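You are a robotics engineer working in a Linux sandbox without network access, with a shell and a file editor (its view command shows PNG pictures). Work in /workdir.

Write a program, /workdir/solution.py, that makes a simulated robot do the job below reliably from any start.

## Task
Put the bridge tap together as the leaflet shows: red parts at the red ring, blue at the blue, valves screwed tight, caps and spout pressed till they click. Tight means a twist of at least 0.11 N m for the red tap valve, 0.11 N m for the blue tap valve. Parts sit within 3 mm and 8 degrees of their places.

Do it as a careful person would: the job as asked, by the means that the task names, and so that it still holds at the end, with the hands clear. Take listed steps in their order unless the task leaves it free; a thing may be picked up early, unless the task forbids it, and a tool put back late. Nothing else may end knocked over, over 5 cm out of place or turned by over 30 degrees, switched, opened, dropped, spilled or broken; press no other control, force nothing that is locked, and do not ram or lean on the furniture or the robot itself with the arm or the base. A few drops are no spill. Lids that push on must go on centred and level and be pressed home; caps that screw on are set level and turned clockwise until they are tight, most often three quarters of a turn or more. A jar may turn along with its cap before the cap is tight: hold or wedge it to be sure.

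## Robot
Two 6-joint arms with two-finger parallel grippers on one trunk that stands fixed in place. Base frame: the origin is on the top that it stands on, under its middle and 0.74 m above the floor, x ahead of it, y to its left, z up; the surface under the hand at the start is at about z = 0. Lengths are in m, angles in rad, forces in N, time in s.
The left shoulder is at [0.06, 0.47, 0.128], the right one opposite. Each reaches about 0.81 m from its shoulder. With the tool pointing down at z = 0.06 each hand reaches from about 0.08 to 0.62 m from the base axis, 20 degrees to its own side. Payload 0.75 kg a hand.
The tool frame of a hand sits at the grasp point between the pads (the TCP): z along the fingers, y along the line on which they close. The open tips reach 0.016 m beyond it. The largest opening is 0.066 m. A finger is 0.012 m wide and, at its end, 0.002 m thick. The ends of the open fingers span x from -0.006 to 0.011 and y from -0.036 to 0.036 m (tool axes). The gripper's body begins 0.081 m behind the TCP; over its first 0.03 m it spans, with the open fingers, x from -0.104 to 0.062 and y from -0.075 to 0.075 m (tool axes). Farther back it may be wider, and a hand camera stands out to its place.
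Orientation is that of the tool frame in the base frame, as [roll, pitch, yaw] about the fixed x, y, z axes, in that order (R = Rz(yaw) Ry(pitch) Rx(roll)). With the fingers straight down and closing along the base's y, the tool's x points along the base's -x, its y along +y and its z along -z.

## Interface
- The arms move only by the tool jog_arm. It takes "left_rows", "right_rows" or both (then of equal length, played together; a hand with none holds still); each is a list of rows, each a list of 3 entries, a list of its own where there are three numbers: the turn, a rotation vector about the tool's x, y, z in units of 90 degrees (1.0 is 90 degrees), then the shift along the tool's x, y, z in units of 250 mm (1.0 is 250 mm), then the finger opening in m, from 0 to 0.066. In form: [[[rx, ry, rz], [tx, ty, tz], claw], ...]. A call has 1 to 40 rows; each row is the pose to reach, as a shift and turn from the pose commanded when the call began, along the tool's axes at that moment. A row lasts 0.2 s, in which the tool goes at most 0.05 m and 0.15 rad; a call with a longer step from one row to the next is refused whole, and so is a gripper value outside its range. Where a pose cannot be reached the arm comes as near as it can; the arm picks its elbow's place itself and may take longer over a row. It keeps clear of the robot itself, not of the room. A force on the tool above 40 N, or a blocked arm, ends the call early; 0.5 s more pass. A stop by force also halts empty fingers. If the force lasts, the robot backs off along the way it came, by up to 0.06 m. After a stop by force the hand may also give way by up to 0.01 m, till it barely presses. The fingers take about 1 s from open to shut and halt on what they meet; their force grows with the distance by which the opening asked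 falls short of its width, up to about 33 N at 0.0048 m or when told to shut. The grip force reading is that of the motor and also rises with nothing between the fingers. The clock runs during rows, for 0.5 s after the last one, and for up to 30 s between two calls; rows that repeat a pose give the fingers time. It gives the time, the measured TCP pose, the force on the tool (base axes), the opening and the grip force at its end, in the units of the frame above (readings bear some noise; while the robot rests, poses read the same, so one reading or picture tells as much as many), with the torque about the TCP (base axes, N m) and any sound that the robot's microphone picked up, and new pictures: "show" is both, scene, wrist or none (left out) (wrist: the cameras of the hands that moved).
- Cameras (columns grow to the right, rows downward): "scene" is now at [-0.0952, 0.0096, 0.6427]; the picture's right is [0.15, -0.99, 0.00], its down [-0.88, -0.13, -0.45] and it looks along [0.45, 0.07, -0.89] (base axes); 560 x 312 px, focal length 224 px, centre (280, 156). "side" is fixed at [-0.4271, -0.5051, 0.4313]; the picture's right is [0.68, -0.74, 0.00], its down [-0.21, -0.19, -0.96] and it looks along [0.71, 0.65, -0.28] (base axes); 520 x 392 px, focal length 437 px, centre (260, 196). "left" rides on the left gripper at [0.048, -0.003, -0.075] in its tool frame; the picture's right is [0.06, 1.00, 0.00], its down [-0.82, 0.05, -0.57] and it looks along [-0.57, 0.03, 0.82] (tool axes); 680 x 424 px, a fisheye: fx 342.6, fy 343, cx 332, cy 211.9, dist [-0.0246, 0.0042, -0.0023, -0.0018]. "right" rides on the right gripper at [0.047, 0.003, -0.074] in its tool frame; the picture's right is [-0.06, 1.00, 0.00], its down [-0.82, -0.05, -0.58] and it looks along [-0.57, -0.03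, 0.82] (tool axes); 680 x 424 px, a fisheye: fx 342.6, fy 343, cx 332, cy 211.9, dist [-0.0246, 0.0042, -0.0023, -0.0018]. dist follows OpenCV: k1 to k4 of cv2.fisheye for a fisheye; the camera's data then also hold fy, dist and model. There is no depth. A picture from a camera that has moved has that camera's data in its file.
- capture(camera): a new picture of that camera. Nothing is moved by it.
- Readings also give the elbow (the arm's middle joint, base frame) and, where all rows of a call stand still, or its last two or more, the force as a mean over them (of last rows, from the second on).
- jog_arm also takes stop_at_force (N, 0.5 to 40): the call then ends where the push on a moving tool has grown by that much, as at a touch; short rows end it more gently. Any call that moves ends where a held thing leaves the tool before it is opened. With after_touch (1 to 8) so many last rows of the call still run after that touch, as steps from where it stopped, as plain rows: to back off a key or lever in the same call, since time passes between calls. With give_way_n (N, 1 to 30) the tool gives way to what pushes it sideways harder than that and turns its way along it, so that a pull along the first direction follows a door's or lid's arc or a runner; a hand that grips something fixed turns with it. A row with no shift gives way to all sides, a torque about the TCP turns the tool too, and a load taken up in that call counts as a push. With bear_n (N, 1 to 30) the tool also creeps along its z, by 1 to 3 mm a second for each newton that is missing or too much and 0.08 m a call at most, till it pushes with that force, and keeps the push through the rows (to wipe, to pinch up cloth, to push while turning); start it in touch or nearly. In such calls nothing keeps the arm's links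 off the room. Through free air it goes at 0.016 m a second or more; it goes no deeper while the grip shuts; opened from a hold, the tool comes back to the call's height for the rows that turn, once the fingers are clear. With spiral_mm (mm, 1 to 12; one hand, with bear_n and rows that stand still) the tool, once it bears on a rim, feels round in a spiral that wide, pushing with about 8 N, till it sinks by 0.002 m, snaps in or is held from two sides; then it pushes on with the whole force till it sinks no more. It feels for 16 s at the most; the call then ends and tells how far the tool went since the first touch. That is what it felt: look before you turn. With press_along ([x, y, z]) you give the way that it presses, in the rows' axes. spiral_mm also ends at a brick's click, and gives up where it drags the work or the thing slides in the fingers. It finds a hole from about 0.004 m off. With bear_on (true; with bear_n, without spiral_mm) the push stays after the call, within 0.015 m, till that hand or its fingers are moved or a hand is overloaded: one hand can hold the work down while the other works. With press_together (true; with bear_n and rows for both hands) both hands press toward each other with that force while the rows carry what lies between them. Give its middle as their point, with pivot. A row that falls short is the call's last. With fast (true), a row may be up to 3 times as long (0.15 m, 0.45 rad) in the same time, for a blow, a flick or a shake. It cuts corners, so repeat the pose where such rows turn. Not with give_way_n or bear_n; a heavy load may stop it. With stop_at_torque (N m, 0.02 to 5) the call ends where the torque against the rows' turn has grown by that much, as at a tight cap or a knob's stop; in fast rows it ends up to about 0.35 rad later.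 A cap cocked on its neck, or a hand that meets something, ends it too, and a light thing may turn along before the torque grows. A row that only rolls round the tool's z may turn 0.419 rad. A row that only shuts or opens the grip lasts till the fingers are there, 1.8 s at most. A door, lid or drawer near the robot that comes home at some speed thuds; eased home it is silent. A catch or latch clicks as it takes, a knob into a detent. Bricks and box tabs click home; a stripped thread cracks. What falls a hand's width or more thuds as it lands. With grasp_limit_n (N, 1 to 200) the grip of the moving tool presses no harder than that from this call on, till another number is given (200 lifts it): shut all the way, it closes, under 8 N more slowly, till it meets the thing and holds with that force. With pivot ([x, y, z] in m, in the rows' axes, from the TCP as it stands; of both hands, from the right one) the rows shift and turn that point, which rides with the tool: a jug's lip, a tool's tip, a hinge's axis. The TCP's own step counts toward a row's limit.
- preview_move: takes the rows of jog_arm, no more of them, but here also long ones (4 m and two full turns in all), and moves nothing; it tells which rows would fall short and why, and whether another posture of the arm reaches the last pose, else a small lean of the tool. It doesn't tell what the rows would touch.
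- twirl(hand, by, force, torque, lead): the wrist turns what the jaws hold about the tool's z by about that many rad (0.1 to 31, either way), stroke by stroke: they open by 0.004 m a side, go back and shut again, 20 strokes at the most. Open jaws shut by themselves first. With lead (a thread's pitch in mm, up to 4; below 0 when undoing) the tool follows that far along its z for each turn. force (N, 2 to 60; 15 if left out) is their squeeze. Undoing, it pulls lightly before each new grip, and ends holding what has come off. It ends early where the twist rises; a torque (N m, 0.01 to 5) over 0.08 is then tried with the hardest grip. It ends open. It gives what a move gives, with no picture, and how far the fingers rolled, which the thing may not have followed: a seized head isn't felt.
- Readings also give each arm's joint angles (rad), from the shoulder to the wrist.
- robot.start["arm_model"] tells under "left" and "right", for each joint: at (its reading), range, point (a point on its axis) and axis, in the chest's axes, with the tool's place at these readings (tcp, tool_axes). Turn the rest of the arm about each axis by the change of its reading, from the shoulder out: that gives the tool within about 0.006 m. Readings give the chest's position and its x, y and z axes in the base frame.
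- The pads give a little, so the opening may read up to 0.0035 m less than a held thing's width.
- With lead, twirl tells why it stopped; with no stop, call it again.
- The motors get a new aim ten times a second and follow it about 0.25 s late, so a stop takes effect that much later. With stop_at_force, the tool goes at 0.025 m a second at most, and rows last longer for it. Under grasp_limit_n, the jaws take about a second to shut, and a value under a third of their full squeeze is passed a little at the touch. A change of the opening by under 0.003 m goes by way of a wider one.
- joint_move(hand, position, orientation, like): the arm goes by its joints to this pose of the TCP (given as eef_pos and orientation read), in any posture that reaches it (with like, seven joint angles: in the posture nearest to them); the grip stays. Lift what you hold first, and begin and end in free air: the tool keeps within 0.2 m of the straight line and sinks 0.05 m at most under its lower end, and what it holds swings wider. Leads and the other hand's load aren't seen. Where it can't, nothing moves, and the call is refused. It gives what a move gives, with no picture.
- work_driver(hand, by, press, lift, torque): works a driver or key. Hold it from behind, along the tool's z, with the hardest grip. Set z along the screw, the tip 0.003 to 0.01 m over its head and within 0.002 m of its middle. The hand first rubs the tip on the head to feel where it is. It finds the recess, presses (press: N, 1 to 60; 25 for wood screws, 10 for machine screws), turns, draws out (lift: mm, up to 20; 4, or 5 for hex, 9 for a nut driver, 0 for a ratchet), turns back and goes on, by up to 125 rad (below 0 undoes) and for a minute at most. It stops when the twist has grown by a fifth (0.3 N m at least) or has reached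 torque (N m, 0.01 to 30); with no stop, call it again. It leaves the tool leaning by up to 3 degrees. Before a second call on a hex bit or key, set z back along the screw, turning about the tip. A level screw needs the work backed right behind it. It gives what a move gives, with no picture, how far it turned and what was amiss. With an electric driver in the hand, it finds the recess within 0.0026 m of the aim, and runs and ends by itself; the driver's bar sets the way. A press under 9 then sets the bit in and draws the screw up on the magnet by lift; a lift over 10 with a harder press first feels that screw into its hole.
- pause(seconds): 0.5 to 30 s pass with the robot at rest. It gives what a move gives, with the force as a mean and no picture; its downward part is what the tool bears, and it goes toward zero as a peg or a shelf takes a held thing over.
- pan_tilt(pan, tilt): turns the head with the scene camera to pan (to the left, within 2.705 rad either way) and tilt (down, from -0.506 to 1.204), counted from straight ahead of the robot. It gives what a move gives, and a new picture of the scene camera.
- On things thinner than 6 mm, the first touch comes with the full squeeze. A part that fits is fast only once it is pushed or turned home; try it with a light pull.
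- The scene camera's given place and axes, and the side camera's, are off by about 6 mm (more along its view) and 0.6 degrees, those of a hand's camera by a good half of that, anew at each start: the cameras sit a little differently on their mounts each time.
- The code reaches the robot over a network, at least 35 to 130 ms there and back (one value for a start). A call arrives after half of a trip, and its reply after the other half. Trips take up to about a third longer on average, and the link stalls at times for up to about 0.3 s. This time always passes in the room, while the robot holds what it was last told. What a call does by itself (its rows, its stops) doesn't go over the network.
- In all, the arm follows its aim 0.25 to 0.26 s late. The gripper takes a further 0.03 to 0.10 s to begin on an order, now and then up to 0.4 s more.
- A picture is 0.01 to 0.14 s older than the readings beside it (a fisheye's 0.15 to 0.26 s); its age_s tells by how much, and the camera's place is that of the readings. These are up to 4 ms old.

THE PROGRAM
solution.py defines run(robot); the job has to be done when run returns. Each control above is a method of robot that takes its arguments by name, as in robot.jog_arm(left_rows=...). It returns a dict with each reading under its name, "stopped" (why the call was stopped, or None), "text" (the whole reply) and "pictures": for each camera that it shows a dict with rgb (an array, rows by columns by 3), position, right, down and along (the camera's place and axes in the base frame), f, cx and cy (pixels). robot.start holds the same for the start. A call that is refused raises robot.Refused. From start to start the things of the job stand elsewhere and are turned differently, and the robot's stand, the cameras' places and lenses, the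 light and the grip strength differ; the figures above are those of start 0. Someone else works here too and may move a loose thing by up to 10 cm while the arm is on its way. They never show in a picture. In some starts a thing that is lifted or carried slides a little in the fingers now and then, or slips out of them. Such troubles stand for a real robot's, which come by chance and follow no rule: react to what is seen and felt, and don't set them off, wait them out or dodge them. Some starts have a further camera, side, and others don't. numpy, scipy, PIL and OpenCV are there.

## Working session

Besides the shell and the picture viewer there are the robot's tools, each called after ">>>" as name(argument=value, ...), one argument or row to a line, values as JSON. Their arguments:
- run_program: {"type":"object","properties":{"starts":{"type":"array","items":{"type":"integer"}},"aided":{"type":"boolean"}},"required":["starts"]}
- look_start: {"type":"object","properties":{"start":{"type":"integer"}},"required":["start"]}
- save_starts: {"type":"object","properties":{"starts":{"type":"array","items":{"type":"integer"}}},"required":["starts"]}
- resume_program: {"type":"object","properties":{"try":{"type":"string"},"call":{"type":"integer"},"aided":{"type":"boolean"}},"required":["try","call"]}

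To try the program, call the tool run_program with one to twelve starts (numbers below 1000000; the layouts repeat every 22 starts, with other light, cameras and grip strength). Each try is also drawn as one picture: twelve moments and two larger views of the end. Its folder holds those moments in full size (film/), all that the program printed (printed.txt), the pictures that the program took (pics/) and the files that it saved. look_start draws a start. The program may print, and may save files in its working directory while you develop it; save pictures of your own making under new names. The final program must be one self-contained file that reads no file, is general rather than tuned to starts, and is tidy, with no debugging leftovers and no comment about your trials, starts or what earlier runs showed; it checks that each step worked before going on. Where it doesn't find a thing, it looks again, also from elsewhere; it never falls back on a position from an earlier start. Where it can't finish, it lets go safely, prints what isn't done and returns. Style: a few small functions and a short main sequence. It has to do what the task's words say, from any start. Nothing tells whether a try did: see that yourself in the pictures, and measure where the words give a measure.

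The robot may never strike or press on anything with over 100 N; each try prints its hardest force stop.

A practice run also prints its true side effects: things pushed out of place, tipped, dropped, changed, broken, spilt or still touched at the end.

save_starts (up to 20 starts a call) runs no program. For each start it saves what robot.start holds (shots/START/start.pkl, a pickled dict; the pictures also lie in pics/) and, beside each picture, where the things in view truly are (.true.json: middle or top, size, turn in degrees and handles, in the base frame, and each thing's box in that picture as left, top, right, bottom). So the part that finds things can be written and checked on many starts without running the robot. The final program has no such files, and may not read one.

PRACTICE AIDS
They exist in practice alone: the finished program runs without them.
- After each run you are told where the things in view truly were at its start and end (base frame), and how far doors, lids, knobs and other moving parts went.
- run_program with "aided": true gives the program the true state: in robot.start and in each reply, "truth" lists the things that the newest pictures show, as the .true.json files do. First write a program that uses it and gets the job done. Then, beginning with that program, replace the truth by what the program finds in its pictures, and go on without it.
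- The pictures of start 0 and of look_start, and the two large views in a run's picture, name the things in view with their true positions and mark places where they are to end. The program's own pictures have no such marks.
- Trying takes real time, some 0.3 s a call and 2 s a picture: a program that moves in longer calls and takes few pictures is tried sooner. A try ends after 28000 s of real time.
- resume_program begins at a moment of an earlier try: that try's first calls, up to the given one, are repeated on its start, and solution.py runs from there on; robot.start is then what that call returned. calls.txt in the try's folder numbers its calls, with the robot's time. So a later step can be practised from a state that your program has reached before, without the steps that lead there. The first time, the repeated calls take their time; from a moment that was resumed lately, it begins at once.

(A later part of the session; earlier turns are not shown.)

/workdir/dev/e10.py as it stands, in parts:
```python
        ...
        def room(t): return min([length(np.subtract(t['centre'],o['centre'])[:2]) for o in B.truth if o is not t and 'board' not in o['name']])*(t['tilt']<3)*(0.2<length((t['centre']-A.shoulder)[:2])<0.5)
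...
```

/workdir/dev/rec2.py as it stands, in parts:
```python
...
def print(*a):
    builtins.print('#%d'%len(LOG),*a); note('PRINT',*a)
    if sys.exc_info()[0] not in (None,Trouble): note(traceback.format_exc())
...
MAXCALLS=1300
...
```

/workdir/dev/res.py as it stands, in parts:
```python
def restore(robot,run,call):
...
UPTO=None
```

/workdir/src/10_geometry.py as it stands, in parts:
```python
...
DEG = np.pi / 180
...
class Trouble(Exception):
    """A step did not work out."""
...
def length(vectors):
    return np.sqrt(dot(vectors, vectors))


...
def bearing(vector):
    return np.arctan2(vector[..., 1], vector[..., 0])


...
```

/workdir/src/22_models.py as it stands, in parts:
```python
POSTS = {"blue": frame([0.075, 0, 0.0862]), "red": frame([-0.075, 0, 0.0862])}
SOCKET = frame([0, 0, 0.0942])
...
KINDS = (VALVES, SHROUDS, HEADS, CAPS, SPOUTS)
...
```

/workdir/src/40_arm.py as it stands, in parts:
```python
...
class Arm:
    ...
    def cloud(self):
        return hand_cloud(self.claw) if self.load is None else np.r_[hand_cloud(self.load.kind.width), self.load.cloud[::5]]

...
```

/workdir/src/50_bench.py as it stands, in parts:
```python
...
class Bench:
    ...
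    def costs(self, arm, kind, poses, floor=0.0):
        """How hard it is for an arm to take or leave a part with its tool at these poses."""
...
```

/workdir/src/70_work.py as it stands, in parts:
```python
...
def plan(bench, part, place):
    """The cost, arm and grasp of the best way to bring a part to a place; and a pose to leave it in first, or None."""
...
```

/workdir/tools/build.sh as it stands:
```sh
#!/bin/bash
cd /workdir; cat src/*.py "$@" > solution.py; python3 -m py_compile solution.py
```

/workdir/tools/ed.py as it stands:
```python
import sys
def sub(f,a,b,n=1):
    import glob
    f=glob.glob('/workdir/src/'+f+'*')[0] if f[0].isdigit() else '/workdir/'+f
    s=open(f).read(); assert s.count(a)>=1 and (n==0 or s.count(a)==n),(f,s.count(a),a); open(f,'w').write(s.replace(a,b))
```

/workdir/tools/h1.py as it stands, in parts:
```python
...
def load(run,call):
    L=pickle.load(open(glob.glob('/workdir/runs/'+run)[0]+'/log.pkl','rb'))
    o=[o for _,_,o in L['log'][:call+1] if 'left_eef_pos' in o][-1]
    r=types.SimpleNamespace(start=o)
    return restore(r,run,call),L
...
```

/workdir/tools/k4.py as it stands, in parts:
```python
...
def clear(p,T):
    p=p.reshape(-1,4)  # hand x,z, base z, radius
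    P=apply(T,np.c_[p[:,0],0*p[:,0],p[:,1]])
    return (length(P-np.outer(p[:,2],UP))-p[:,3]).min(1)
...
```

View /workdir/v/a.png

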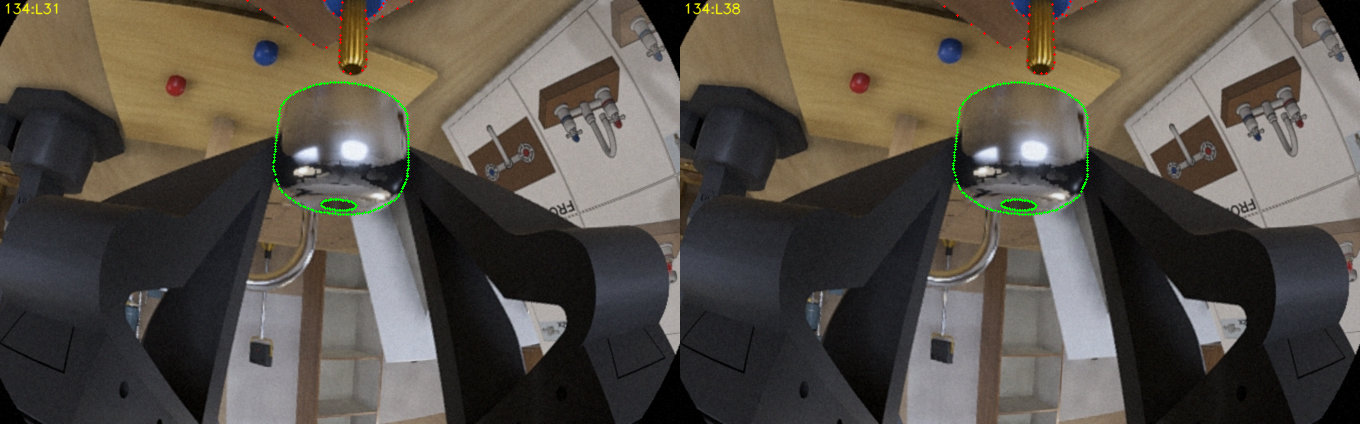

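```bash
cd /workdir; cp -r src old/src_037; cd tools; export OMP_NUM_THREADS=1; cat > plans.py <<'E'
import sys,glob,pickle,types,os
import numpy as np
src=''.join(open(f).read() for f in sorted(glob.glob(sys.argv[1]+'/*.py')))+'\nimport pickle\n'+open('/workdir/dev/res.py').read()
exec(src)
for run in sorted(os.path.basename(r) for p in sys.argv[2:] for r in glob.glob('/workdir/runs/'+p+'*')):
    L=pickle.load(open('/workdir/runs/'+run+'/log.pkl','rb'))
    import re
    for colour,name,call in re.findall(r'== install (\w+) ([a-z ]+) @(\d+)',open('/workdir/runs/'+run+'/out.txt').read())[1:-2]:
        call=int(call); o=[o for _,_,o in L['log'][:call+1] if 'left_eef_pos' in o][-1]
        b=restore(types.SimpleNamespace(start=o),run,call); kind=[k for k in KINDS if k.name==name][0]; place=POSTS.get(colour,SOCKET)
        ps=[p for p in b.parts if p.kind is kind and (not kind.coloured or p.colour==colour)]
        if not ps: continue
        c,part,arm,g,rest=min((plan(b,p,place) for p in ps),key=lambda w:w[0])
        i=np.abs(kind.grasps-g).sum((1,2)).argmin()
        print(run,call,colour,name,'%.1f'%c,arm.name,'az%.0f tilt%.0f'%(bearing(g[:,1])/DEG-90,-np.sign(g[2,0])*kind.tilts[i]/DEG),rest is not None,flush=True)
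E
cat > /tmp/e.py <<'E'
from ed import sub
sub('22','np.arange(-30, 151, 10) * DEG','np.arange(-50, 151, 10) * DEG')
sub('50','''    room = (gaps - 0.003 - 0.06 * length(cloud[:, ::2] - (0.003, 0.016))).min(-1)
    return 4 * np.maximum(1 - room / 0.009, 0) ** 2 + 20 * (room < 0)''','''    room = gaps - 0.003 - 0.06 * length(cloud[:, ::2] - (0.003, 0.016))
    return 4 * np.maximum(1 - room.min(-1) / 0.009, 0) ** 2 + 20 * (room < 0).sum(-1) ** 0.15''')
E
PYTHONPATH=.:$PYTHONPATH python3 /tmp/e.py
(python3 plans.py /workdir/old/src_037 036 037 > /tmp/p_old.txt 2>&1 &) ; timeout 570 python3 plans.py /workdir/src 036 037 > /tmp/p_new.txt 2>&1 & sleep 5; cd /workdir; cat src/10_geometry.py src/20_shapes.py src/30_view.py
```

```text
import contextlib
import dataclasses
import functools
import itertools
import re

import cv2
import numpy as np
from scipy import ndimage
from scipy.spatial import KDTree
from scipy.spatial.transform import Rotation

MM = 1e-3
DEG = np.pi / 180
UP = np.array([0.0, 0.0, 1.0])


class Trouble(Exception):
    """A step did not work out."""


# ---------------------------------------------------------------- poses (4 x 4 matrices)

def frame(place=(0, 0, 0), turn=(0, 0, 0)):
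    """The pose with this origin and rotation vector; takes stacks as well."""
    place, turn = np.broadcast_arrays(np.asarray(place, float), np.asarray(turn, float))
    pose = np.zeros(place.shape[:-1] + (4, 4))
    pose[..., :3, :3] = Rotation.from_rotvec(turn.reshape(-1, 3).copy()).as_matrix().reshape(place.shape + (3,))
    pose[..., :3, 3], pose[..., 3, 3] = place, 1
    return pose


def about(axis, angle):
    return frame(turn=np.multiply.outer(angle, np.eye(3)["xyz".index(axis)]))


def inverse(pose):
    return np.linalg.inv(pose)


def origin(pose):
    return pose[..., :3, 3]


def apply(pose, points):
    """Any points through one pose, or a list of points through each of a stack of poses."""
    return np.asarray(points) @ pose[..., :3, :3].swapaxes(-1, -2) + (origin(pose) if pose.ndim == 2 else pose[..., None, :3, 3])


def nudged(pose, change, pivot=None):
    """The pose shifted by change[:3] and turned by change[3:], in its own axes or the pivot's."""
    step = frame(change[..., :3], change[..., 3:])
    return pose @ step if pivot is None else pivot @ step @ inverse(pivot) @ pose


def difference(pose, other):
    """The change that nudges other onto pose."""
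    step = inverse(other) @ pose
    return np.concatenate([origin(step), Rotation.from_matrix(step[..., :3, :3]).as_rotvec()], -1)


def raised(pose, height):
    return frame(np.multiply.outer(height, UP)) @ pose


def backed(pose, distance):
    return pose @ frame(np.multiply.outer(distance, -UP))


def dot(vectors, others):
    return np.einsum("...i,...i", vectors, others)


def length(vectors):
    return np.sqrt(dot(vectors, vectors))


def unit(vectors):
    return vectors / (length(vectors)[..., None] + 1e-12)


def bearing(vector):
    return np.arctan2(vector[..., 1], vector[..., 0])


def lean(pose):
    """The angle between a pose's z axis and the vertical."""
    return np.arccos(np.clip(pose[..., 2, 2], -1, 1))


def upright(pose):
    return frame(origin(pose), bearing(pose[:, 0]) * UP)


def wrapped(angle, period=2 * np.pi):
    return (angle + period / 2) % period - period / 2


def circle(count):
    return np.arange(count) * 2 * np.pi / count


def products(*stacks):
    """Every chain of one pose from each stack."""
    return functools.reduce(lambda a, b: (a.reshape(-1, 1, 4, 4) @ b).reshape(-1, 4, 4), stacks)


def pointing(place, heading, tilt=0.0):
    """The tool at a place, fingers down and then raised by tilt toward the heading; one pose for each combination."""
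    return products(frame(place), about("z", heading), about("y", np.pi - np.asarray(tilt)))


# ---------------------------------------------------------------- shapes of the things (mm)

class Tube:
    """A surface through a run of rings, each given by its pose and radius; weight is how much its contour counts, seen end on."""

    def __init__(self, poses, radii, weight=1.0):
        self.poses, self.radii, self.weight = poses, radii, weight
        spokes = about("z", np.linspace(0, 2 * np.pi, 41))[:, :3, 0]
        self.grid = origin(poses)[:, None] + radii[:, None, None] * np.einsum("kij,nj->kni", poses[:, :3, :3], spokes)
        self.normals = np.cross(self.grid[1:, 1:] - self.grid[:-1, :-1], self.grid[1:, :-1] - self.grid[:-1, 1:])
        course = unit(np.diff(self.grid[:, 0], axis=0))
        self.sharp = dot(course[1:], course[:-1]) < 0.75

    def moved(self, pose):
        return Tube(pose @ self.poses, self.radii, self.weight)

    def outline(self, eye):
        """The mesh's edges that are silhouettes or creases from there."""
        grid = self.grid
        front = dot(eye - grid[1:, 1:], self.normals) > 0
        along = front != np.roll(front, 1, axis=1)
        around = (front[1:] != front[:-1]) | (front[1:] & self.sharp[:, None])
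        return np.concatenate([np.stack([grid[:-1, :-1], grid[1:, :-1]], 2)[along],
                               np.stack([grid[1:-1, :-1], grid[1:-1, 1:]], 2)[around]])


class Shape:
    """Tubes, and boxes given by two corners."""

    def __init__(self, tubes, boxes=()):
        self.tubes, self.boxes = tubes, boxes
        self.discs = np.concatenate([tube.poses for tube in tubes])
        self.radii = np.concatenate([tube.radii for tube in tubes])
        rims = [MM * polyline([(a, b, z), (x, b, z), (x, y, z), (a, y, z), (a, b, z)], 15) for (a, b, _), (x, y, z) in boxes]
        self.edges = np.reshape([edge for rim in rims for edge in zip(rim, rim[1:])], (-1, 2, 3))
        self.cloud = np.concatenate([tube.grid[:, :-1:3].reshape(-1, 3) for tube in tubes]
                                    + [MM * lattice(low, high, 5) for low, high in boxes if high[2] > low[2]] + rims)
        self.middle, self.size = (self.cloud.max(0) + self.cloud.min(0)) / 2, np.ptp(self.cloud, axis=0).max()

    def outline(self, eye):
        """Evenly spread points on the contours that show from there, and their directions."""
        pieces = [tube.outline(eye) for tube in self.tubes] + [self.edges]
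        weights = [tube.weight ** abs(unit(apply(inverse(tube.poses[0]), eye))[2]) for tube in self.tubes] + [0.5]
        weights = np.repeat(weights, [len(piece) for piece in pieces])
        first, last = np.concatenate(pieces).transpose(1, 0, 2)
        run = np.r_[0, np.cumsum(weights * length(unit(last - eye) - unit(first - eye)))]
        count = int(np.clip(run[-1] / 0.008, 80, 450))
        share, index = np.modf(np.interp((np.arange(count) + 0.5) * run[-1] / count, run, np.arange(len(run))))
        course = (last - first)[index.astype(int)]
        points = first[index.astype(int)] + share[:, None] * course
        rays, axes, gaps = unit(eye - points), self.discs[:, :3, 2], origin(self.discs) - points[:, None]
        reach = dot(gaps, axes) / (rays @ axes.T + 1e-9)
        hidden = ((reach > MM) & (length(rays[:, None] * reach[..., None] - gaps) < self.radii - 0.2 * MM)).any(1)
        return points[~hidden], unit(course[~hidden])


def polyline(corners, step):
    """Points along the corners, at most a step apart."""
    corners = np.asarray(corners, float)
    legs = [np.linspace(a, b, int(length(b - a) / step) + 1, endpoint=False) for a, b in zip(corners, corners[1:])]
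    return np.concatenate(legs + [corners[-1:]])


def lattice(low, high, step):
    """Points that fill a box, at most a step apart."""
    ticks = [np.linspace(a, b, int(np.ceil((b - a) / step)) + 1) for a, b in zip(low, high)]
    return np.array(list(itertools.product(*ticks)))


def lathe(profile, pose=np.eye(4), weight=1.0):
    """A turned piece from its (radius, height) pairs."""
    radii, heights = polyline(profile, 4).T * MM
    return Tube(pose @ frame(np.outer(heights, UP)), radii, weight)


# ---------------------------------------------------------------- pictures

SEEN = 0.3  # the least quality of a fit that shows a part to be there


def camera_pose(picture):
    axes = np.transpose([picture["right"], picture["down"], picture["along"]])
    return frame(picture["position"], Rotation.from_matrix(axes).as_rotvec())


def sample(image, pixels, method=cv2.INTER_LINEAR):
    pixels = np.asarray(pixels, np.float32)
    values = cv2.remap(image, pixels.reshape(-1, pixels.shape[-2], 2), None, method)
    return values.reshape(pixels.shape[:-1] + image.shape[2:])


class View:
    """A picture, the pose of its camera, its edges and the part of it that nothing hides."""

    def __init__(self, picture, pose):
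        self.lens, self.pose, self.blurred = picture, pose, {}
        self.on_hand = "dist" in picture  # the hands' cameras are the fisheyes
        self.play = 1.5  # pixels by which the pose may be off
        self.focus = np.float32([picture["f"], picture.get("fy", picture["f"])])
        self.centre = np.float32([picture["cx"], picture["cy"]])
        rgb = np.asarray(picture["rgb"], np.float32)
        self.rgb = rgb / max(np.percentile(rgb.mean(2), 70), 1)
        light = np.log(cv2.GaussianBlur(self.rgb, (0, 0), 0.7).mean(2) + 0.5)
        colour = np.log(cv2.GaussianBlur(self.rgb, (0, 0), 1.2) + 0.25)
        self.features = np.dstack([1.5 * light, 4 * (colour[..., 0] - colour[..., 1]), 3 * (colour[..., 1] - colour[..., 2])])
        self.slopes = [cv2.Sobel(self.features, -1, *order, scale=1 / 8) for order in ((1, 0), (0, 1))]
        self.free = np.pad(np.ones(np.array(light.shape) - 6, np.float32), 3)
        self.grid = np.dstack(np.indices(light.shape)[::-1])
        if self.on_hand:
            self.free *= length(self.grid - self.centre) < picture["f"]

    def widening(self, angle):
        return np.polyval(np.float32([*self.lens["dist"][::-1], 1]), np.minimum(angle, 1.3) ** 2)

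    def pixels(self, points):
        x, y, z = np.float32(np.tensordot(self.pose[:3, :3], points - origin(self.pose), (0, -1)))
        aside = np.sqrt(x * x + y * y) + 1e-9
        angle = np.arctan2(aside, z)
        scale = (angle * self.widening(angle) if self.on_hand else np.tan(np.minimum(angle, 1.5))) / aside
        return np.stack([centre + focus * scale * part for centre, focus, part in zip(self.centre, self.focus, (x, y))], -1)

    def places(self, pixels, height):
        """Where the pixels' rays meet a level plane."""
        offsets = (np.asarray(pixels) - self.centre) / self.focus
        angle = np.arctan(length(offsets))[..., None]
        for _ in range(6 * self.on_hand):
            angle = length(offsets)[..., None] / self.widening(angle)
        rays = np.concatenate([unit(offsets) * np.sin(angle), np.cos(angle)], -1) @ self.pose[:3, :3].T
        return origin(self.pose) + rays * (height - self.pose[2, 3]) / np.minimum(rays[..., 2:], -0.01)

    def painted(self, shape, pose):
        """A drawing of a shape with a number for each tube, odd where it would mirror the ceiling."""
        faces = []
        for index, tube in enumerate(shape.tubes):
            grid, normals = apply(pose, tube.grid), unit(tube.normals) @ pose[:3, :3].T
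            pixels, sight = self.pixels(grid), (grid[1:, 1:] + grid[:-1, :-1]) / 2 - origin(self.pose)
            corners = np.stack([pixels[1:, 1:], pixels[1:, :-1], pixels[:-1, :-1], pixels[:-1, 1:]], 2)
            facing = dot(sight, normals)
            numbers = 2 * index + 2 + (sight[..., 2] > 2 * facing * normals[..., 2])
            faces += zip(length(sight)[facing < 0], numbers[facing < 0].tolist(), (16 * corners[facing < 0]).astype(np.int32))
        drawing = np.zeros(self.free.shape, np.uint8)
        for _, number, corners in sorted(faces, key=lambda face: -face[0]):
            cv2.fillConvexPoly(drawing, corners, number, shift=4)
        return drawing

    def hide(self, drawing, margin=3):
        self.free[ndimage.binary_dilation(drawing, iterations=margin)] = 0
        self.blurred = {}

    def tints(self):
        """Masks of what is red, blue or grey beside the wood of the bench."""
        colour = np.log(cv2.GaussianBlur(self.rgb, (0, 0), self.focus[0] / 270) + 0.1)
        warmth = colour[..., :1] - colour[..., 1:]
        lit = self.free * self.rgb.max(2) > 0.6
        distance = length(self.places(self.grid[lit], 0) - (0.25, 0, 0))
        wood = np.median(warmth[lit][distance <= max(0.55, np.percentile(distance, 25))], 0)
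        redness, warmth = np.moveaxis(warmth - wood, -1, 0)
        blue = warmth < (-0.72 if self.on_hand else -0.58)  # the scene camera's coarse picture makes small things paler
        return {"red": redness > 0.38, "blue": blue, "grey": (warmth < -0.22) & ~ndimage.binary_dilation(blue, iterations=3)}

    def edges(self, blur):
        """The edges' strength and direction, as vectors of the doubled angle."""
        if not self.blurred:
            x, y = self.slopes
            xx, xy, yy = dot(x, x), dot(x, y), dot(y, y)
            self.blurred[0] = np.dstack([xx - yy, 2 * xy]) * (self.free / (xx + yy + 0.05 ** 2))[..., None]
        if blur not in self.blurred:
            self.blurred[blur] = cv2.GaussianBlur(self.blurred[0], (0, 0), blur)
        return self.blurred[blur]

    def agreement(self, pixels, courses, blur):
        """How well contours through these pixels, in these directions, lie on the edges."""
        x, y = np.moveaxis(courses, -1, 0)
        return np.einsum("...ni,i...n", sample(self.edges(blur), pixels), np.array([y * y - x * x, -2 * x * y])) / x.shape[-1]

    def nearest_edges(self, pixels, normals, reach):
        """For each contour point, how far along its normal the best edge lies, and how clear it is."""
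        steps = np.arange(-reach, reach + 0.1, 0.25)
        probes = pixels[:, None] + normals[:, None] * steps[:, None]
        slope = length(sum(sample(self.slopes[i], probes, cv2.INTER_CUBIC) * normals[:, i, None, None] for i in (0, 1)))
        peaks = np.pad((slope[:, 1:-1] > slope[:, :-2]) & (slope[:, 1:-1] >= slope[:, 2:]), ((0, 0), (1, 1)))
        clear = peaks * sample(self.free, probes) * slope ** 2 / (slope ** 2 + 0.04 ** 2)
        best = (clear * np.sqrt(slope) * np.exp(-(steps / reach) ** 2)).argmax(1)
        return steps[best], clear[np.arange(len(best)), best]


class Fit:
    """The pose near a guess at which a shape's contours lie on the edges of some views.

    spread is the guess's uncertainty in mm and degrees, along the guess's axes or the pivot's. change holds how far the
    pose is off the guess in units of that, and then how far two views' pictures are shifted against each other.
    quality is the share of the visible contour that has found an edge.
    """

    def __init__(self, views, shape, guess, spread, pivot=None):
        self.views, self.shape, self.guess, self.pivot = views, shape, guess, pivot
        self.spread = np.multiply(spread, np.repeat([MM, DEG], 3))
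        self.change = np.zeros(8)
        self.search()
        for reach in (4, 3, 2, 2):
            self.refine(reach)

    @property
    def pose(self):
        return nudged(self.guess, self.change[:6] * self.spread, self.pivot)

    def contour(self, view):
        """The contour's pixels, its directions, and the pixels' motion for each unit of change."""
        pose = self.pose
        points, course = self.shape.outline(origin(inverse(pose) @ view.pose))
        pixels = view.pixels(apply(pose, points))
        courses = unit(view.pixels(apply(pose, points + 1e-4 * course)) - pixels)
        near = nudged(self.guess, (self.change[:6] + 0.01 * np.eye(6)) * self.spread, self.pivot)
        play = view.play * ((view is self.views[0]) - (view is self.views[-1])) * np.eye(2)[:, None] * np.ones(pixels.shape)
        motion = np.float32(np.r_[100 * (view.pixels(apply(near, points)) - pixels), play])
        return np.float32(pixels + np.tensordot(self.change[6:], play, 1)), courses, motion

    def search(self, count=1000):
        """Evolves a crowd of poses on ever sharper edges."""
        random = np.random.default_rng(0)
        crowd = random.normal(size=(2 * count, 8))
        pixels, _, motion = self.contour(self.views[0])
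        coarsest = np.clip(np.round(min(length(pixels.std(0)), length(motion).max()) / 5), 2, 8)
        for blur in np.minimum((8, 8, 4, 4, 4, 2, 2, 2, 1, 1), coarsest):
            score = 0
            for view in self.views:
                pixels, courses, motion = self.contour(view)
                score += view.agreement(pixels + np.tensordot(np.float32(crowd - self.change), motion, 1), courses, blur)
            best = crowd[np.argsort(-score * np.exp(-0.01 * (crowd ** 2).sum(1)))[:count // 20]]
            self.change = best[0]
            a, b, c = random.choice(best, (3, count))
            young = a + (b - c) * random.uniform(0, 0.75, (count, 1)) + random.normal(0, 0.01 * blur, (count, 8))
            crowd = np.concatenate([best, young])

    def matches(self, view, reach):
        pixels, courses, motion = self.contour(view)
        normals = courses[:, ::-1] * (1, -1)
        return dot(motion, normals).T, sample(view.free, pixels), *view.nearest_edges(pixels, normals, reach)

    def refine(self, reach):
        effect, free, gaps, clear = map(np.concatenate, zip(*(self.matches(view, reach) for view in self.views)))
        step = np.zeros(8)
        for _ in range(8):
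            weights = clear / (1 + (3 * (gaps - effect @ step) / reach) ** 2)
            certainty = effect.T @ (effect * weights[:, None]) / 4 + np.eye(8)
            step = np.linalg.solve(certainty, effect.T @ (weights * gaps) / 4 - self.change)
        self.change = self.change + step
        self.doubt = np.linalg.inv(certainty)[:6, :6] * np.outer(self.spread, self.spread)
        self.quality = weights.sum() / max(free.sum(), 0.2 * len(free))


def best_fit(views, shape, guess, spread, pivot=None, others=()):
    """A fit near the guess, or one farther off if that is clearly better; after a poor one the other guesses are tried too."""
    near = Fit(views, shape, guess, spread, pivot)
    strained = length(near.change) > 3.5
    guesses = [guess, *others] if strained or near.quality < 0.42 else [guess]
    far = max((Fit(views, shape, guess, np.multiply(spread, 3), pivot) for guess in guesses), key=lambda fit: fit.quality)
    return far if far.quality > near.quality * (1 if strained else 1.18) else near
```

```bash
cd /workdir; cat src/35_search.py src/60_survey.py
```

```text
# ---------------------------------------------------------------- finding things in pictures

@dataclasses.dataclass(eq=False)
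class Spot:
    """A patch of a picture that may be a part."""
    view: View
    colour: str
    pixels: np.ndarray
    height: float = 0.02

    def at(self, height):
        return self.view.places(self.pixels.mean(0), np.expand_dims(height, -1))

    @property
    def place(self):
        return self.at(self.height)

    def shows(self, part):
        eye = origin(self.view.pose)
        return length(np.cross(part.cloud - eye, unit(self.place - eye))).min() < 0.005 + 0.01 * eye[2]


def disc(view, radius):
    return cv2.getStructuringElement(cv2.MORPH_ELLIPSE, (2 * max(int(radius * view.focus[0] / view.pose[2, 3]), 1) + 1,) * 2)


def bulky(view):
    """The mask of what is neither wood nor small enough for a part."""
    foreign = ndimage.binary_fill_holes(ndimage.binary_closing(sum(view.tints.values()), iterations=2))
    core = cv2.morphologyEx(np.uint8(foreign), cv2.MORPH_OPEN, disc(view, 0.027))
    return (cv2.dilate(core, disc(view, 0.009)) > 0) & foreign


def shiny(view):
    """The mask of what is light and near a glint."""
    light, rise = view.rgb.max(2), 0.45 if view.on_hand else 0.33
    glints = (light > 0.9 + rise) & (cv2.morphologyEx(light, cv2.MORPH_TOPHAT, disc(view, 0.007)) > rise)
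    return (cv2.dilate(np.uint8(glints), disc(view, 0.015)) > 0) & (light > 0.5)


def spots_in(view):
    """The small patches of red or blue that have the bench under them, and the shiny grey ones."""
    spots, large = [], bulky(view)
    for colour, mask in view.tints.items():
        grey = colour == "grey"
        mask = mask & (view.free > 0) & (shiny(view) & ~large if grey else True)
        labels, count = ndimage.label(cv2.dilate(np.uint8(mask), disc(view, 0.008 if grey else 0.003)))
        for label in range(1, count + 1):
            patch = (labels == label) & mask
            spot = Spot(view, colour, np.argwhere(patch)[:, ::-1])
            size = np.sqrt(len(spot.pixels)) * length(spot.place - origin(view.pose)) / view.focus[0]
            stands = not sample(np.uint8(large), view.pixels(spot.at([0, 0.03, 0.06]) * (1, 1, 0))).all()
            if 0.006 < size < (0.1 if grey else 0.04) and view.rgb[patch].max() > 0.4 and stands:
                spots.append(spot)
    return spots


def scan(view, shape, turns, places):
    """For each turn the place at which the contour lies best on the picture's edges; the best poses come first."""
    found = []
    for turn in turns:
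        points, course = shape.outline(apply(inverse(turn), origin(view.pose) - places.mean(0)))
        pixels, ahead = (view.pixels(apply(turn, points + step * course)[::max(len(points) // 60, 1)] + places[:, None])
                         for step in (0, MM))
        scores = view.agreement(pixels, unit(ahead - pixels), 2)
        found.append((scores.max(), frame(places[scores.argmax()]) @ turn))
    return [pose for _, pose in sorted(found, key=lambda entry: -entry[0])]


def find_fixture(view, shape, height, known):
    """The pose of a large thing that stands level anywhere before the robot; None if it is still at its known pose."""
    guesses = scan(view, shape, about("z", circle(60)), lattice((0.05, -0.45, height), (0.5, 0.55, height), 0.012))
    fit = functools.partial(Fit, [view], shape, spread=(5, 5, 5, 0.5, 0.5, 3))
    best = max(map(fit, guesses[:8]), key=lambda fit: fit.quality)
    if known is not None:
        change = difference(best.pose, known)
        if length(change[:2]) < 0.025 and abs(wrapped(change[5], np.pi)) < 4 * DEG or best.quality < fit(known).quality - 0.02:
            return None
    return best.pose


def attitudes(shape, tip):
    """The ways in which a shape can lie tipped so far, turned about its middle."""
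    spins = {HEAD: circle(24)[:6], SPOUT: circle(1 if tip else 36)}.get(shape, 0)
    return products(about("z", circle(int(1 + 23 * abs(np.sin(tip))))), about("y", tip), about("z", spins), frame(-shape.middle))


def likeness(fit, spots):
    """How well a fitted shape accounts for the colours about a spot, summed over the views."""
    total = 0
    for view, spot in zip(fit.views, spots):
        drawing = view.painted(fit.shape, fit.pose)
        near = (length(view.grid - spot.pixels.mean(0)) < 100) & (view.free > 0)
        numbers, looks = drawing[near], (view.features[near] - np.median(view.features[near], 0)) * (0.55, 1, 1)
        explained = sum((looks[numbers == n].sum(0) ** 2).sum() / (numbers == n).sum() for n in np.unique(numbers[numbers > 0]))
        total += explained * (drawing[tuple(spot.pixels.T[::-1])] > 0).mean() ** 2
    return total * fit.quality ** 1.5 * (1.25 if lean(fit.pose) < 6 * DEG else 1)


def shows_mouth(spot):
    """Whether there is a dark hole in a coloured spot."""
    view = spot.view
    inside = cv2.fillConvexPoly(np.zeros(view.free.shape, np.uint8), cv2.convexHull(spot.pixels), 1)
    light = cv2.GaussianBlur(view.rgb, (0, 0), 1).max(2) * inside
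    dark = cv2.morphologyEx(light, cv2.MORPH_BLACKHAT, disc(view, 0.007)) > 0.4 * (light + 0.1)
    return (dark & ndimage.binary_erosion(inside, iterations=3)).any()


def same_spot(spots, others, wanted):
    """A spot from each of two views that show one thing near a place, with their height set; none if there are none."""
    pairs = [(0.1, [])]
    for pair in itertools.product(spots, others):
        a, b = (spot.at(np.arange(0, 0.2, 0.002)) for spot in pair)
        best = length(a - b).argmin()
        if pair[0].colour == pair[1].colour and 0.1 < len(pair[0].pixels) / len(pair[1].pixels) < 10:
            miss = 2 * length(a - b)[best] + length((a - wanted) * (1, 1, 0.4))[best]
            pairs.append((miss, [dataclasses.replace(spot, height=a[best, 2]) for spot in pair]))
    return min(pairs, key=lambda entry: entry[0])[1]


def recognise(spots):
    """The part that two spots show, or None."""
    colour, mouth, large = spots[0].colour, any(map(shows_mouth, spots)), np.ptp(spots[0].pixels, axis=0).max() > 140
    views, fits = [spot.view for spot in spots], []
    for kind, tip in [(kind, tip) for kind in KINDS for tip in kind.tips if kind.coloured == (colour != "grey")]:
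        if kind is CAPS and (tip == 0 if mouth else tip > 2) or kind is SPOUTS and not large:
            continue
        shape, turns = kind.shape, attitudes(kind.shape, tip)
        for spot in spots:
            middle = spot.at(max(spot.height - 0.005, -apply(turns[0], shape.cloud)[:, 2].min()))
            guess = scan(spot.view, shape, turns, middle + shape.size * lattice((-0.5, -0.5, 0), (0.5, 0.5, 0), 0.035))[0]
            fit = Fit(views, shape, guess, (3, 3, 4) + (6 if tip % np.pi else 3,) * 2 + (6,), guess @ frame(shape.middle))
            favour = 1.4 if kind is VALVES else 1  # its collar alone looks much like a cap
            fits.append((favour * likeness(fit, spots), kind, fit))
    score, kind, fit = max(fits, key=lambda entry: entry[0])
    if lean(fit.pose) < 12 * DEG and kind is not VALVES:
        fit = Fit(views, kind.shape, upright(fit.pose), (2, 2, 2, 0.1, 0.1, 3))
    elif kind is SPOUTS:
        fit = best_fit(views, SPOUT, fit.pose, (3, 3, 3, 4, 4, 8))
    return Part(kind, colour, fit.pose) if fit.quality > 0.22 and score > 80 else None


# ---------------------------------------------------------------- looking the bench over

def get_ready(bench):
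    """Lifts the hands out of the scene camera's view and measures their cameras' mounts."""
    for arm in bench.arms:
        arm.reset()
        arm.follow(arm.paced([arm.goal, arm.goal - 0.15 * np.eye(6)[1], PARKED]))
        arm.find_mount()


def ring_vote(fit):
    """By how many pixels the rings' colours agree with the fitted body's sides."""
    view, vote = fit.views[0], 0
    for (colour, post), other in zip(POSTS.items(), reversed(POSTS)):
        ring = (view.painted(RING, fit.pose @ post) > 0) & (view.free > 0)
        vote += view.tints[colour][ring].sum() - view.tints[other][ring].sum()
    return vote


def measure_body(bench, guess):
    """Both hands look at the body from several sides: that tells its place, its sides and the arms' errors."""
    riders, vote = {part: inverse(bench.body) @ part.pose for part in bench.parts if part.felt}, 0
    bench.guess_body(guess)
    for arm in bench.arms:
        views, sightings = [], 0
        while sightings < 4:
            if len(views) == 8:
                raise Trouble("the tap's body is not found")
            views.append(bench.look_at(arm, apply(bench.body, 0.07 * UP), views[-3:], 0.11 if sightings else 0.16))
            spread = (6, 6, 6, 1.5, 1.5, 2) if sightings else (10, 10, 10, 3, 3, 3)
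            fit = Fit(views[-1:], bench.tap, bench.body, spread, backed(arm.pose, HAND))
            if fit.quality > 0.33:
                bench.learn(arm, fit)
                sightings, vote = sightings + 1, vote + ring_vote(fit)
    if abs(vote) < 100:
        raise Trouble("the rings' colours can't be told")
    bench.state[-1] += np.pi * (vote < 0)
    bench.body_seen = True
    for part, pose in riders.items():
        part.pose = bench.body @ pose


def measure_fixture(bench, shape, guess):
    middle = apply(guess, shape.tubes[0].grid.mean((0, 1)))
    return Fit(bench.look_twice(bench.nearest_arm(middle), middle, 0.2), shape, guess, (10, 10, 5, 0.7, 0.7, 2))


def measure_stand(bench, spout):
    """Measures the spout's stand, and whether the spout is on it."""
    stand = measure_fixture(bench, SPOUT_ON_STAND, spout.pose)
    fit = Fit(stand.views, SPOUT, stand.pose, (1, 1, 1, 0.5, 0.5, 2))
    if fit.quality > 0.27:
        spout.pose, bench.fixtures[STAND] = fit.pose, stand.pose
    else:
        bench.parts.remove(spout)


def spots_left(bench, view):
    """Hides what is known in a view and gives the spots that remain."""
    for shape, pose in [(bench.tap, bench.body)] + [(part.kind.shape, part.pose) for part in bench.parts]:
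        view.hide(view.painted(shape, pose), 7)
    return spots_in(view)


def may_lie(bench, part):
    """Whether a part rests on something and takes no other's place."""
    lowest = part.cloud[:, 2].min()
    borne = lowest < 0.02 or bench.obstacles().query(part.cloud)[0].min() < 0.012
    return borne and lowest > -0.009 and all(length(part.middle - other.middle) > 0.015 for other in bench.parts)


def examine(bench, place):
    """Looks at a place from several sides and notes the part that lies there. Gives other spots that show beside it."""
    views, spots, pair = [], [], []
    while not pair and len(views) < 2 + any(length(spot.place - place) < 0.04 for spot in spots):
        views.append(bench.look_at(bench.nearest_arm(place), place, views))
        views[-1].hide(views[-1].painted(BOARD, bench.fixtures[BOARD]), 5)
        new = spots_left(bench, views[-1])
        pair, spots = same_spot(spots, new, place), spots + new
    if not pair or length((pair[0].place - place)[:2]) > 0.04:
        return pair[:1]
    part = recognise(pair)
    if part and may_lie(bench, part):
        bench.parts.append(part)
    return [spot for spot in spots_left(bench, views[-1]) if part and length(spot.place - place) < 0.08]


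def inspect(bench, spots):
    """Examines each spot within reach that no known part accounts for."""
    tried, spots = [], sorted(spots, key=lambda spot: spot.place[1])
    while spots and len(tried) < 40:
        spot = spots.pop(0)
        place = spot.place
        on_bench = place[0] > (-0.12 if bench.failures else 0) and abs(place[1] - 0.03) < 0.63
        in_reach = on_bench and length(place - bench.nearest_arm(place).shoulder) < 0.72
        if in_reach and not any(map(spot.shows, bench.parts)) and all(length(place - other) > 0.015 for other in tried):
            tried.append(place)
            with contextlib.suppress(Trouble):
                spots = examine(bench, place) + spots


def survey(bench):
    """Finds what is new or has moved: roughly by the scene camera, then closely by the hands' cameras."""
    bench.park()
    picture = bench.robot.pan_tilt(pan=0, tilt=1.0)["pictures"]["scene"]
    view = View(picture, camera_pose(picture))
    feet = view.places(view.grid[::3, ::3][bulky(view)[::3, ::3]], 0)
    bench.walls = (feet[abs(feet[:, 0] - 0.55) < 0.15, None] + lattice((0, 0, 0), (0, 0, 0.27), 0.012)).reshape(-1, 3)
    body = find_fixture(view, bench.tap, 0, bench.body if bench.body_seen else None)
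    board = find_fixture(view, BOARD, 0, bench.fixtures.get(BOARD))
    stand = find_fixture(view, SPOUT_ON_STAND, 0.014, bench.fixtures.get(STAND))
    bench.fixtures = {BOARD: board, STAND: stand, **bench.fixtures}
    spout = Part(SPOUTS, "grey", bench.fixtures[STAND] if stand is None else stand)
    if all(part.kind is not SPOUTS for part in [*bench.parts, *bench.mounted.values()]):
        bench.parts.append(spout)
    if body is not None:
        measure_body(bench, body)
    if spout in bench.parts:
        measure_stand(bench, spout)
    if board is not None:
        bench.fixtures[BOARD] = measure_fixture(bench, BOARD, board).pose
    inspect(bench, spots_left(bench, view))


def look_around(bench):
    """Searches with the hands' cameras where the scene camera may not see."""
    spots = []
    for place in [origin(bench.body), *lattice((0.15, -0.25, 0), (0.45, 0.4, 0), 0.3)]:
        for view in bench.look_twice(bench.nearest_arm(place), place, 0.22):
            spots += [spot for spot in spots_left(bench, view) if length(spot.place - place) < 0.25]
    inspect(bench, spots)


def is_in(pose, seat, kind):
    """Whether a part at that pose has found the way to its seat."""
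    miss = origin(pose - seat)
    return length(miss[:2]) < 0.007 and miss[2] < 0.7 * kind.entry and lean(pose) < 10 * DEG


def find(bench, kind, colour, place):
    """The parts that may go to a place: the one that is on it, else the loose ones. If none is known, they are searched for."""
    for search in (None, survey, look_around):
        if search:
            search(bench)
        if parts := [part for part in bench.parts if part.kind is kind and part.colour in (colour, "grey")]:
            return [part for part in parts if length(origin(part.pose - bench.body @ place)[:2]) < 0.015] or parts
    # It may have been taken for a similar part, or be on its place already.
    bench.parts = [part for part in bench.parts if part.kind.coloured != kind.coloured or part.kind is SPOUTS]
    bench.parts.append(Part(kind, colour, bench.body @ place @ kind.seats[0]))
    raise Trouble(f"no loose {kind.name} is in sight")
```

```bash
sleep 560; wc -l /tmp/p_old.txt /tmp/p_new.txt
```

```text
  164 /tmp/p_old.txt
  141 /tmp/p_new.txt
  305 total
```

```bash
cd /workdir/tools; export OMP_NUM_THREADS=1; sed -i '/037_start149/,$d' /tmp/p_new.txt; python3 plans.py /workdir/src 037_start149 037_start15 >> /tmp/p_new.txt; wc -l /tmp/p_*.txt; paste -d'|' /tmp/p_old.txt /tmp/p_new.txt | awk -F'|' '$1!=$2{n=split($2,a," "); print $1, "=>", a[n-4],a[n-3],a[n-2],a[n-1],a[n]}'
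```

```text
  188 /tmp/p_new.txt
  189 /tmp/p_old.txt
  377 total
036_start132 479 middle spout 9.9 right az-94 tilt-27 False => 9.4 right az86 tilt27 False
036_start134 229 blue shroud 3.2 left az-150 tilt40 False => 3.1 left az-45 tilt-40 False
036_start134 647 middle spout 3.5 right az90 tilt44 False => 2.0 right az90 tilt24 False
036_start135 406 middle spout 3.4 right az-86 tilt-27 False => 3.1 right az-266 tilt27 False
036_start137 556 middle spout 2.7 right az-94 tilt-20 False => 2.7 right az86 tilt27 False
036_start138 504 middle spout 3.2 right az-94 tilt-27 False => 3.0 right az86 tilt27 False
036_start141 456 middle spout 11.1 right az90 tilt44 False => 9.6 right az86 tilt27 False
036_start142 454 middle spout 3.5 right az90 tilt44 False => 2.0 right az90 tilt24 False
037_start143 474 middle spout 6.8 right az-106 tilt-46 False => 5.3 right az74 tilt46 False
037_start144 404 middle spout 4.4 right az-81 tilt-35 False => 3.9 right az-261 tilt35 False
037_start145 412 middle spout 6.5 right az-94 tilt-27 False => 4.6 right az86 tilt27 False
037_start146 310 red cross head 30.5 left az-90 tilt10 False => 32.0 left az-90 tilt20 False
037_start147 452 middle spout 6.1 right az-106 tilt43 False => 5.4 right az74 tilt46 False
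037_start148 463 middle spout 3.4 right az-90 tilt-34 False => 1.4 left az0 tilt0 False
037_start149 159 red valve 1.4 left az0 tilt0 False => 0.7 left az-15 tilt0 False
037_start149 239 blue shroud 0.7 left az-15 tilt0 False => 1.3 left az-75 tilt20 False
037_start149 269 red shroud 1.3 left az-75 tilt20 False => 4.1 left az0 tilt0 False
037_start149 299 blue cross head 4.1 left az0 tilt0 False => 4.5 left az0 tilt0 False
037_start149 328 red cross head 4.5 left az0 tilt0 False => 1.4 left az-60 tilt20 False
037_start149 357 blue cap 1.4 left az-60 tilt20 False => 2.1 left az-60 tilt30 False
037_start149 381 red cap 2.1 left az-60 tilt30 False => 8.6 left az-244 tilt57 False
037_start149 405 middle spout 8.8 left az-64 tilt57 False => 3.0 left az0 tilt20 False
037_start150 152 red valve 3.0 left az0 tilt20 False => 1.1 left az-60 tilt20 False
037_start150 234 blue shroud 1.1 left az-60 tilt20 False => 1.1 left az-60 tilt20 False
037_start150 263 red shroud 1.1 left az-60 tilt20 False => 5.8 left az-90 tilt10 False
037_start150 293 blue cross head 5.8 left az-90 tilt10 False => 7.6 left az0 tilt0 False
037_start150 323 red cross head 7.6 left az0 tilt0 False => 1.0 right az30 tilt10 False
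037_start150 365 blue cap 1.0 right az30 tilt10 False => 2.0 right az45 tilt20 False
037_start150 390 red cap 2.0 right az45 tilt20 False => 5.4 right az-90 tilt26 False
037_start150 414 middle spout 5.4 right az-90 tilt26 False => 1.3 left az-15 tilt0 False
037_start151 149 red valve 1.3 left az-15 tilt0 False => 1.0 left az0 tilt20 False
037_start151 229 blue shroud 1.0 left az0 tilt20 False => 0.8 left az0 tilt0 False
037_start151 260 red shroud 0.8 left az0 tilt0 False => 0.8 left az0 tilt0 False
037_start151 284 red shroud 0.8 left az0 tilt0 False => 5.3 left az-90 tilt10 False
037_start151 314 blue cross head 5.3 left az-90 tilt10 False => 10.0 left az0 tilt20 False
037_start151 384 red cross head 10.0 left az0 tilt20 False => 45.6 right az0 tilt140 True
037_start151 413 blue cap 41.9 right az0 tilt120 True => 5.9 right az-180 tilt-50 False
037_start151 633 blue cap 6.5 right az0 tilt60 False => 2.7 left az-60 tilt30 False
037_start151 802 red cap 2.7 left az-60 tilt30 False => 3.0 right az86 tilt36 False
037_start151 827 middle spout 3.5 right az-94 tilt-36 False => 2.3 left az0 tilt20 False
037_start152 142 red valve 2.3 left az0 tilt20 False => 1.0 left az-60 tilt20 False
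037_start152 225 blue shroud 1.0 left az-60 tilt20 False => 1.1 left az-90 tilt20 False
037_start152 236 blue shroud 1.1 left az-90 tilt20 False => 1.8 left az-90 tilt20 False
037_start152 266 red shroud 1.8 left az-90 tilt20 False => 5.0 left az-180 tilt10 False
037_start152 297 blue cross head 5.0 left az-180 tilt10 False => 45.9 left az0 tilt20 False
037_start152 325 red cross head 38.3 left az90 tilt20 False => 48.2 left az0 tilt20 False
037_start152 343 red cross head 38.3 left az90 tilt20 False => 50.8 left az-180 tilt20 False
037_start152 357 red cross head 39.5 left az-180 tilt20 False => 49.8 left az90 tilt20 False
037_start152 371 red cross head 38.3 left az90 tilt20 False => 49.7 left az90 tilt20 False
037_start152 384 red cross head 38.4 left az90 tilt20 False => 1.1 right az75 tilt10 False
037_start152 414 blue cap 1.1 right az75 tilt10 False => 1.3 right az60 tilt10 False
037_start152 438 red cap 1.3 right az60 tilt10 False => 2.7 right az-90 tilt26 False
037_start152 461 middle spout 2.7 right az-90 tilt26 False => 2.8 left az0 tilt30 False
037_start153 137 red valve 2.8 left az0 tilt30 False => 0.8 left az-120 tilt10 False
037_start153 213 blue shroud 0.8 left az-120 tilt10 False => 2.4 left az-105 tilt30 False
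037_start153 245 red shroud 2.4 left az-105 tilt30 False => 4.5 left az-90 tilt10 False
037_start153 284 blue cross head 4.5 left az-90 tilt10 False => 17.3 left az-90 tilt0 True
037_start153 313 red cross head 17.3 left az-90 tilt0 True => 2.3 right az45 tilt20 False
037_start153 365 blue cap 2.3 right az45 tilt20 False => 0.9 right az-225 tilt0 False
037_start153 389 red cap 0.9 right az-225 tilt0 False => 3.1 right az-81 tilt30 False
037_start153 412 middle spout 3.1 right az-81 tilt30 False =>     
```

```bash
cd /workdir/tools; export OMP_NUM_THREADS=1; cat > /tmp/e.py <<'E'
from ed import sub
sub('22','np.arange(-50, 151, 10) * DEG','np.arange(-recline, 151, 10) * DEG')
sub('22','''    It is held across the z axis of the pose hold, where it has that width, with the fingertips reaching past by bite. Its
    foot goes to the height seat; higher by entry it meets what it goes on, and higher by lift it is well clear.
    """

    def __init__(self, name, shape, tips, width, hold, seat, entry, lift, turns=24, bite=4, coloured=False, clicks=False):''','''    It is held across the z axis of the pose hold, where it has that width, with the fingertips reaching past by bite
    and the hand leaning, camera up, by recline at most. Its foot goes to the height seat; higher by entry it meets
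    what it goes on, and higher by lift it is well clear.
    """

    def __init__(self, name, shape, tips, width, hold, seat, entry, lift,
                 turns=24, bite=4, recline=30, coloured=False, clicks=False):''')
sub('22','''seat=46, entry=9, lift=23, coloured=True, clicks=True)''','''seat=46, entry=9, lift=23,
            recline=50, coloured=True, clicks=True)''')
sub('50','.sum(-1) ** 0.15','.sum(-1) ** 0.25')
sub('70','''    if costs.min() > 30:
        raise Trouble(f"the {kind.name} can't be put''','''    if costs.min() > 40:
        raise Trouble(f"the {kind.name} can't be put''')
E
PYTHONPATH=.:$PYTHONPATH python3 /tmp/e.py
python3 plans.py /workdir/src 037_start152 037_start146 032_start108 | grep -E "head" &  python3 plans.py /workdir/src 037_start151 032_start107 033_start110 | grep -E "cap|valve"; wait
```

```text
032_start108 291 blue cross head 5.0 left az-180 tilt10 False
032_start108 320 red cross head 48.5 left az-90 tilt20 False
037_start146 281 blue cross head 4.2 left az-90 tilt0 False
037_start146 310 red cross head 32.0 left az-90 tilt20 False
037_start152 297 blue cross head 5.0 left az-180 tilt10 False
037_start152 325 red cross head 45.9 left az0 tilt20 False
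037_start152 343 red cross head 51.9 left az0 tilt20 False
037_start152 357 red cross head 58.0 left az90 tilt20 False
037_start152 371 red cross head 56.0 left az0 tilt20 False
037_start152 384 red cross head 56.7 left az0 tilt20 False
032_start107 180 red valve 1.3 left az-15 tilt0 False
032_start107 384 blue cap 17.2 right az0 tilt140 True
032_start107 429 red cap 2.7 left az-60 tilt30 False
033_start110 148 red valve 1.2 left az-45 tilt0 False
033_start110 166 red valve 19.8 left az15 tilt90 True
033_start110 184 red valve 59.4 left az15 tilt140 True
033_start110 438 blue cap 1.2 right az60 tilt10 False
033_start110 463 red cap 3.1 left az-105 tilt30 False
037_start151 149 red valve 1.3 left az-15 tilt0 False
037_start151 413 blue cap 48.0 right az0 tilt150 True
037_start151 633 blue cap 5.9 right az-180 tilt-50 False
037_start151 802 red cap 2.7 left az-60 tilt30 False
```

```bash
cd /workdir; cat > dev/x30.py <<'E'
FROM=[('037_start151',413),('032_start107',384),('028_start85',362),('037_start151',633)]; MAXCALLS=260; UPTO=7
E
tools/build.sh dev/rec2.py dev/res.py dev/x30.py; grep -c "" runs/028_start85/calls.txt; python3 - <<'E'
import pickle
for r,c in (('028_start85',362),('032_start107',384)):
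    L=pickle.load(open('/workdir/runs/%s/log.pkl'%r,'rb')); print(c in L['keep'].get('check',{}))
E
```

```text
695
True
True
```

>>> resume_program(
  try="037_start151",
  call=413,
  aided=true,
)

```text
start 151: the program ran to its end; ended at 1154 s after 95 calls; force stops 0; side effects: none; picture: runs/038_start151/film.png
truly, at the start (base frame, m): bridge tap body middle [0.244, 0.063, 0.047], turned -33.0 degrees; valve shroud middle [0.346, 0.377, 0.022], turned 76.0 degrees; cross head middle [0.251, 0.477, 0.019], turned 130.0 degrees; valve shroud middle [0.49, 0.448, 0.018], turned -55.0 degrees; cross head middle [0.094, 0.321, 0.01], turned 112.0 degrees; red tap valve middle [0.462, 0.375, 0.05], turned 104.0 degrees; red index cap middle [0.266, -0.139, 0.017], turned 151.0 degrees; blue tap valve middle [0.449, 0.26, 0.05], turned 158.0 degrees; blue index cap middle [0.478, -0.218, 0.009], turned -57.0 degrees; swan neck spout middle [0.336, -0.27, 0.102], turned -90.0 degrees; brown spares box left lid wing middle [0.439, -0.609, 0.002], turned to 0.0 degrees (shut 90.0, open 0.0); brown spares box tuck flap middle [0.56, -0.518, 0.002], turned to -0.0 degrees (shut 90.0, open 0.0); brown spares box lid middle [0.56, -0.611, 0.002], turned to -0.0 degrees (shut 90.0, open 0.0); brown spares box left back ear middle [0.425, -0.708, 0.002], turned to 0.0 degrees (shut 90.0, open 0.0); bridge tap parts board middle [0.325, 0.375, 0.021], turned -90.0 degrees; bridge tap parts board middle [0.295, -0.23, 0.05], turned -90.0 degrees
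truly, at the end (base frame, m): bridge tap body middle [0.244, 0.067, 0.047], turned -33.0 degrees; valve shroud middle [0.181, 0.107, 0.099], turned 69.0 degrees; cross head middle [0.308, 0.026, 0.122], turned 147.0 degrees; valve shroud middle [0.307, 0.025, 0.099], turned -74.0 degrees; cross head middle [0.181, 0.107, 0.122], turned 59.0 degrees; red tap valve middle [0.181, 0.108, 0.099], turned 86.0 degrees; red index cap middle [0.266, -0.139, 0.017], turned 151.0 degrees; blue tap valve middle [0.307, 0.026, 0.099], turned 151.0 degrees; blue index cap middle [0.307, 0.026, 0.14], turned 134.0 degrees; swan neck spout middle [0.336, -0.27, 0.102], turned -90.0 degrees; bridge tap parts board middle [0.325, 0.375, 0.021], turned -90.0 degrees; brown spares box left lid wing middle [0.439, -0.609, 0.002], turned to 0.0 degrees (shut 90.0, open 0.0); bridge tap parts board middle [0.295, -0.23, 0.05], turned -90.0 degrees; brown spares box tuck flap middle [0.56, -0.518, 0.002], turned to -0.0 degrees (shut 90.0, open 0.0); brown spares box left back ear middle [0.425, -0.708, 0.002], turned to 0.0 degrees (shut 90.0, open 0.0); brown spares box lid middle [0.56, -0.611, 0.002], turned to -0.0 degrees (shut 90.0, open 0.0)
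truly, parts that move: brown spares box left lid wing turns from 90 (shut) to 0 (open) degrees: 0 at the start, 0 to 0 on the way, 0 at the end; brown spares box tuck flap turns from 90 (shut) to 0 (open) degrees: -0 at the start, -0 to -0 on the way, -0 at the end; brown spares box lid turns from 90 (shut) to 0 (open) degrees: -0 at the start, -0 to -0 on the way, -0 at the end; brown spares box left back ear turns from 90 (shut) to 0 (open) degrees: 0 at the start, 0 to 0 on the way, 0 at the end; brown spares box back wall turns from 90 (shut) to 0 (open) degrees: -0 at the start, -0 to -0 on the way, -0 at the end; brown spares box right lid wing turns from 90 (shut) to 0 (open) degrees: 0 at the start, 0 to 0 on the way, 0 at the end
```

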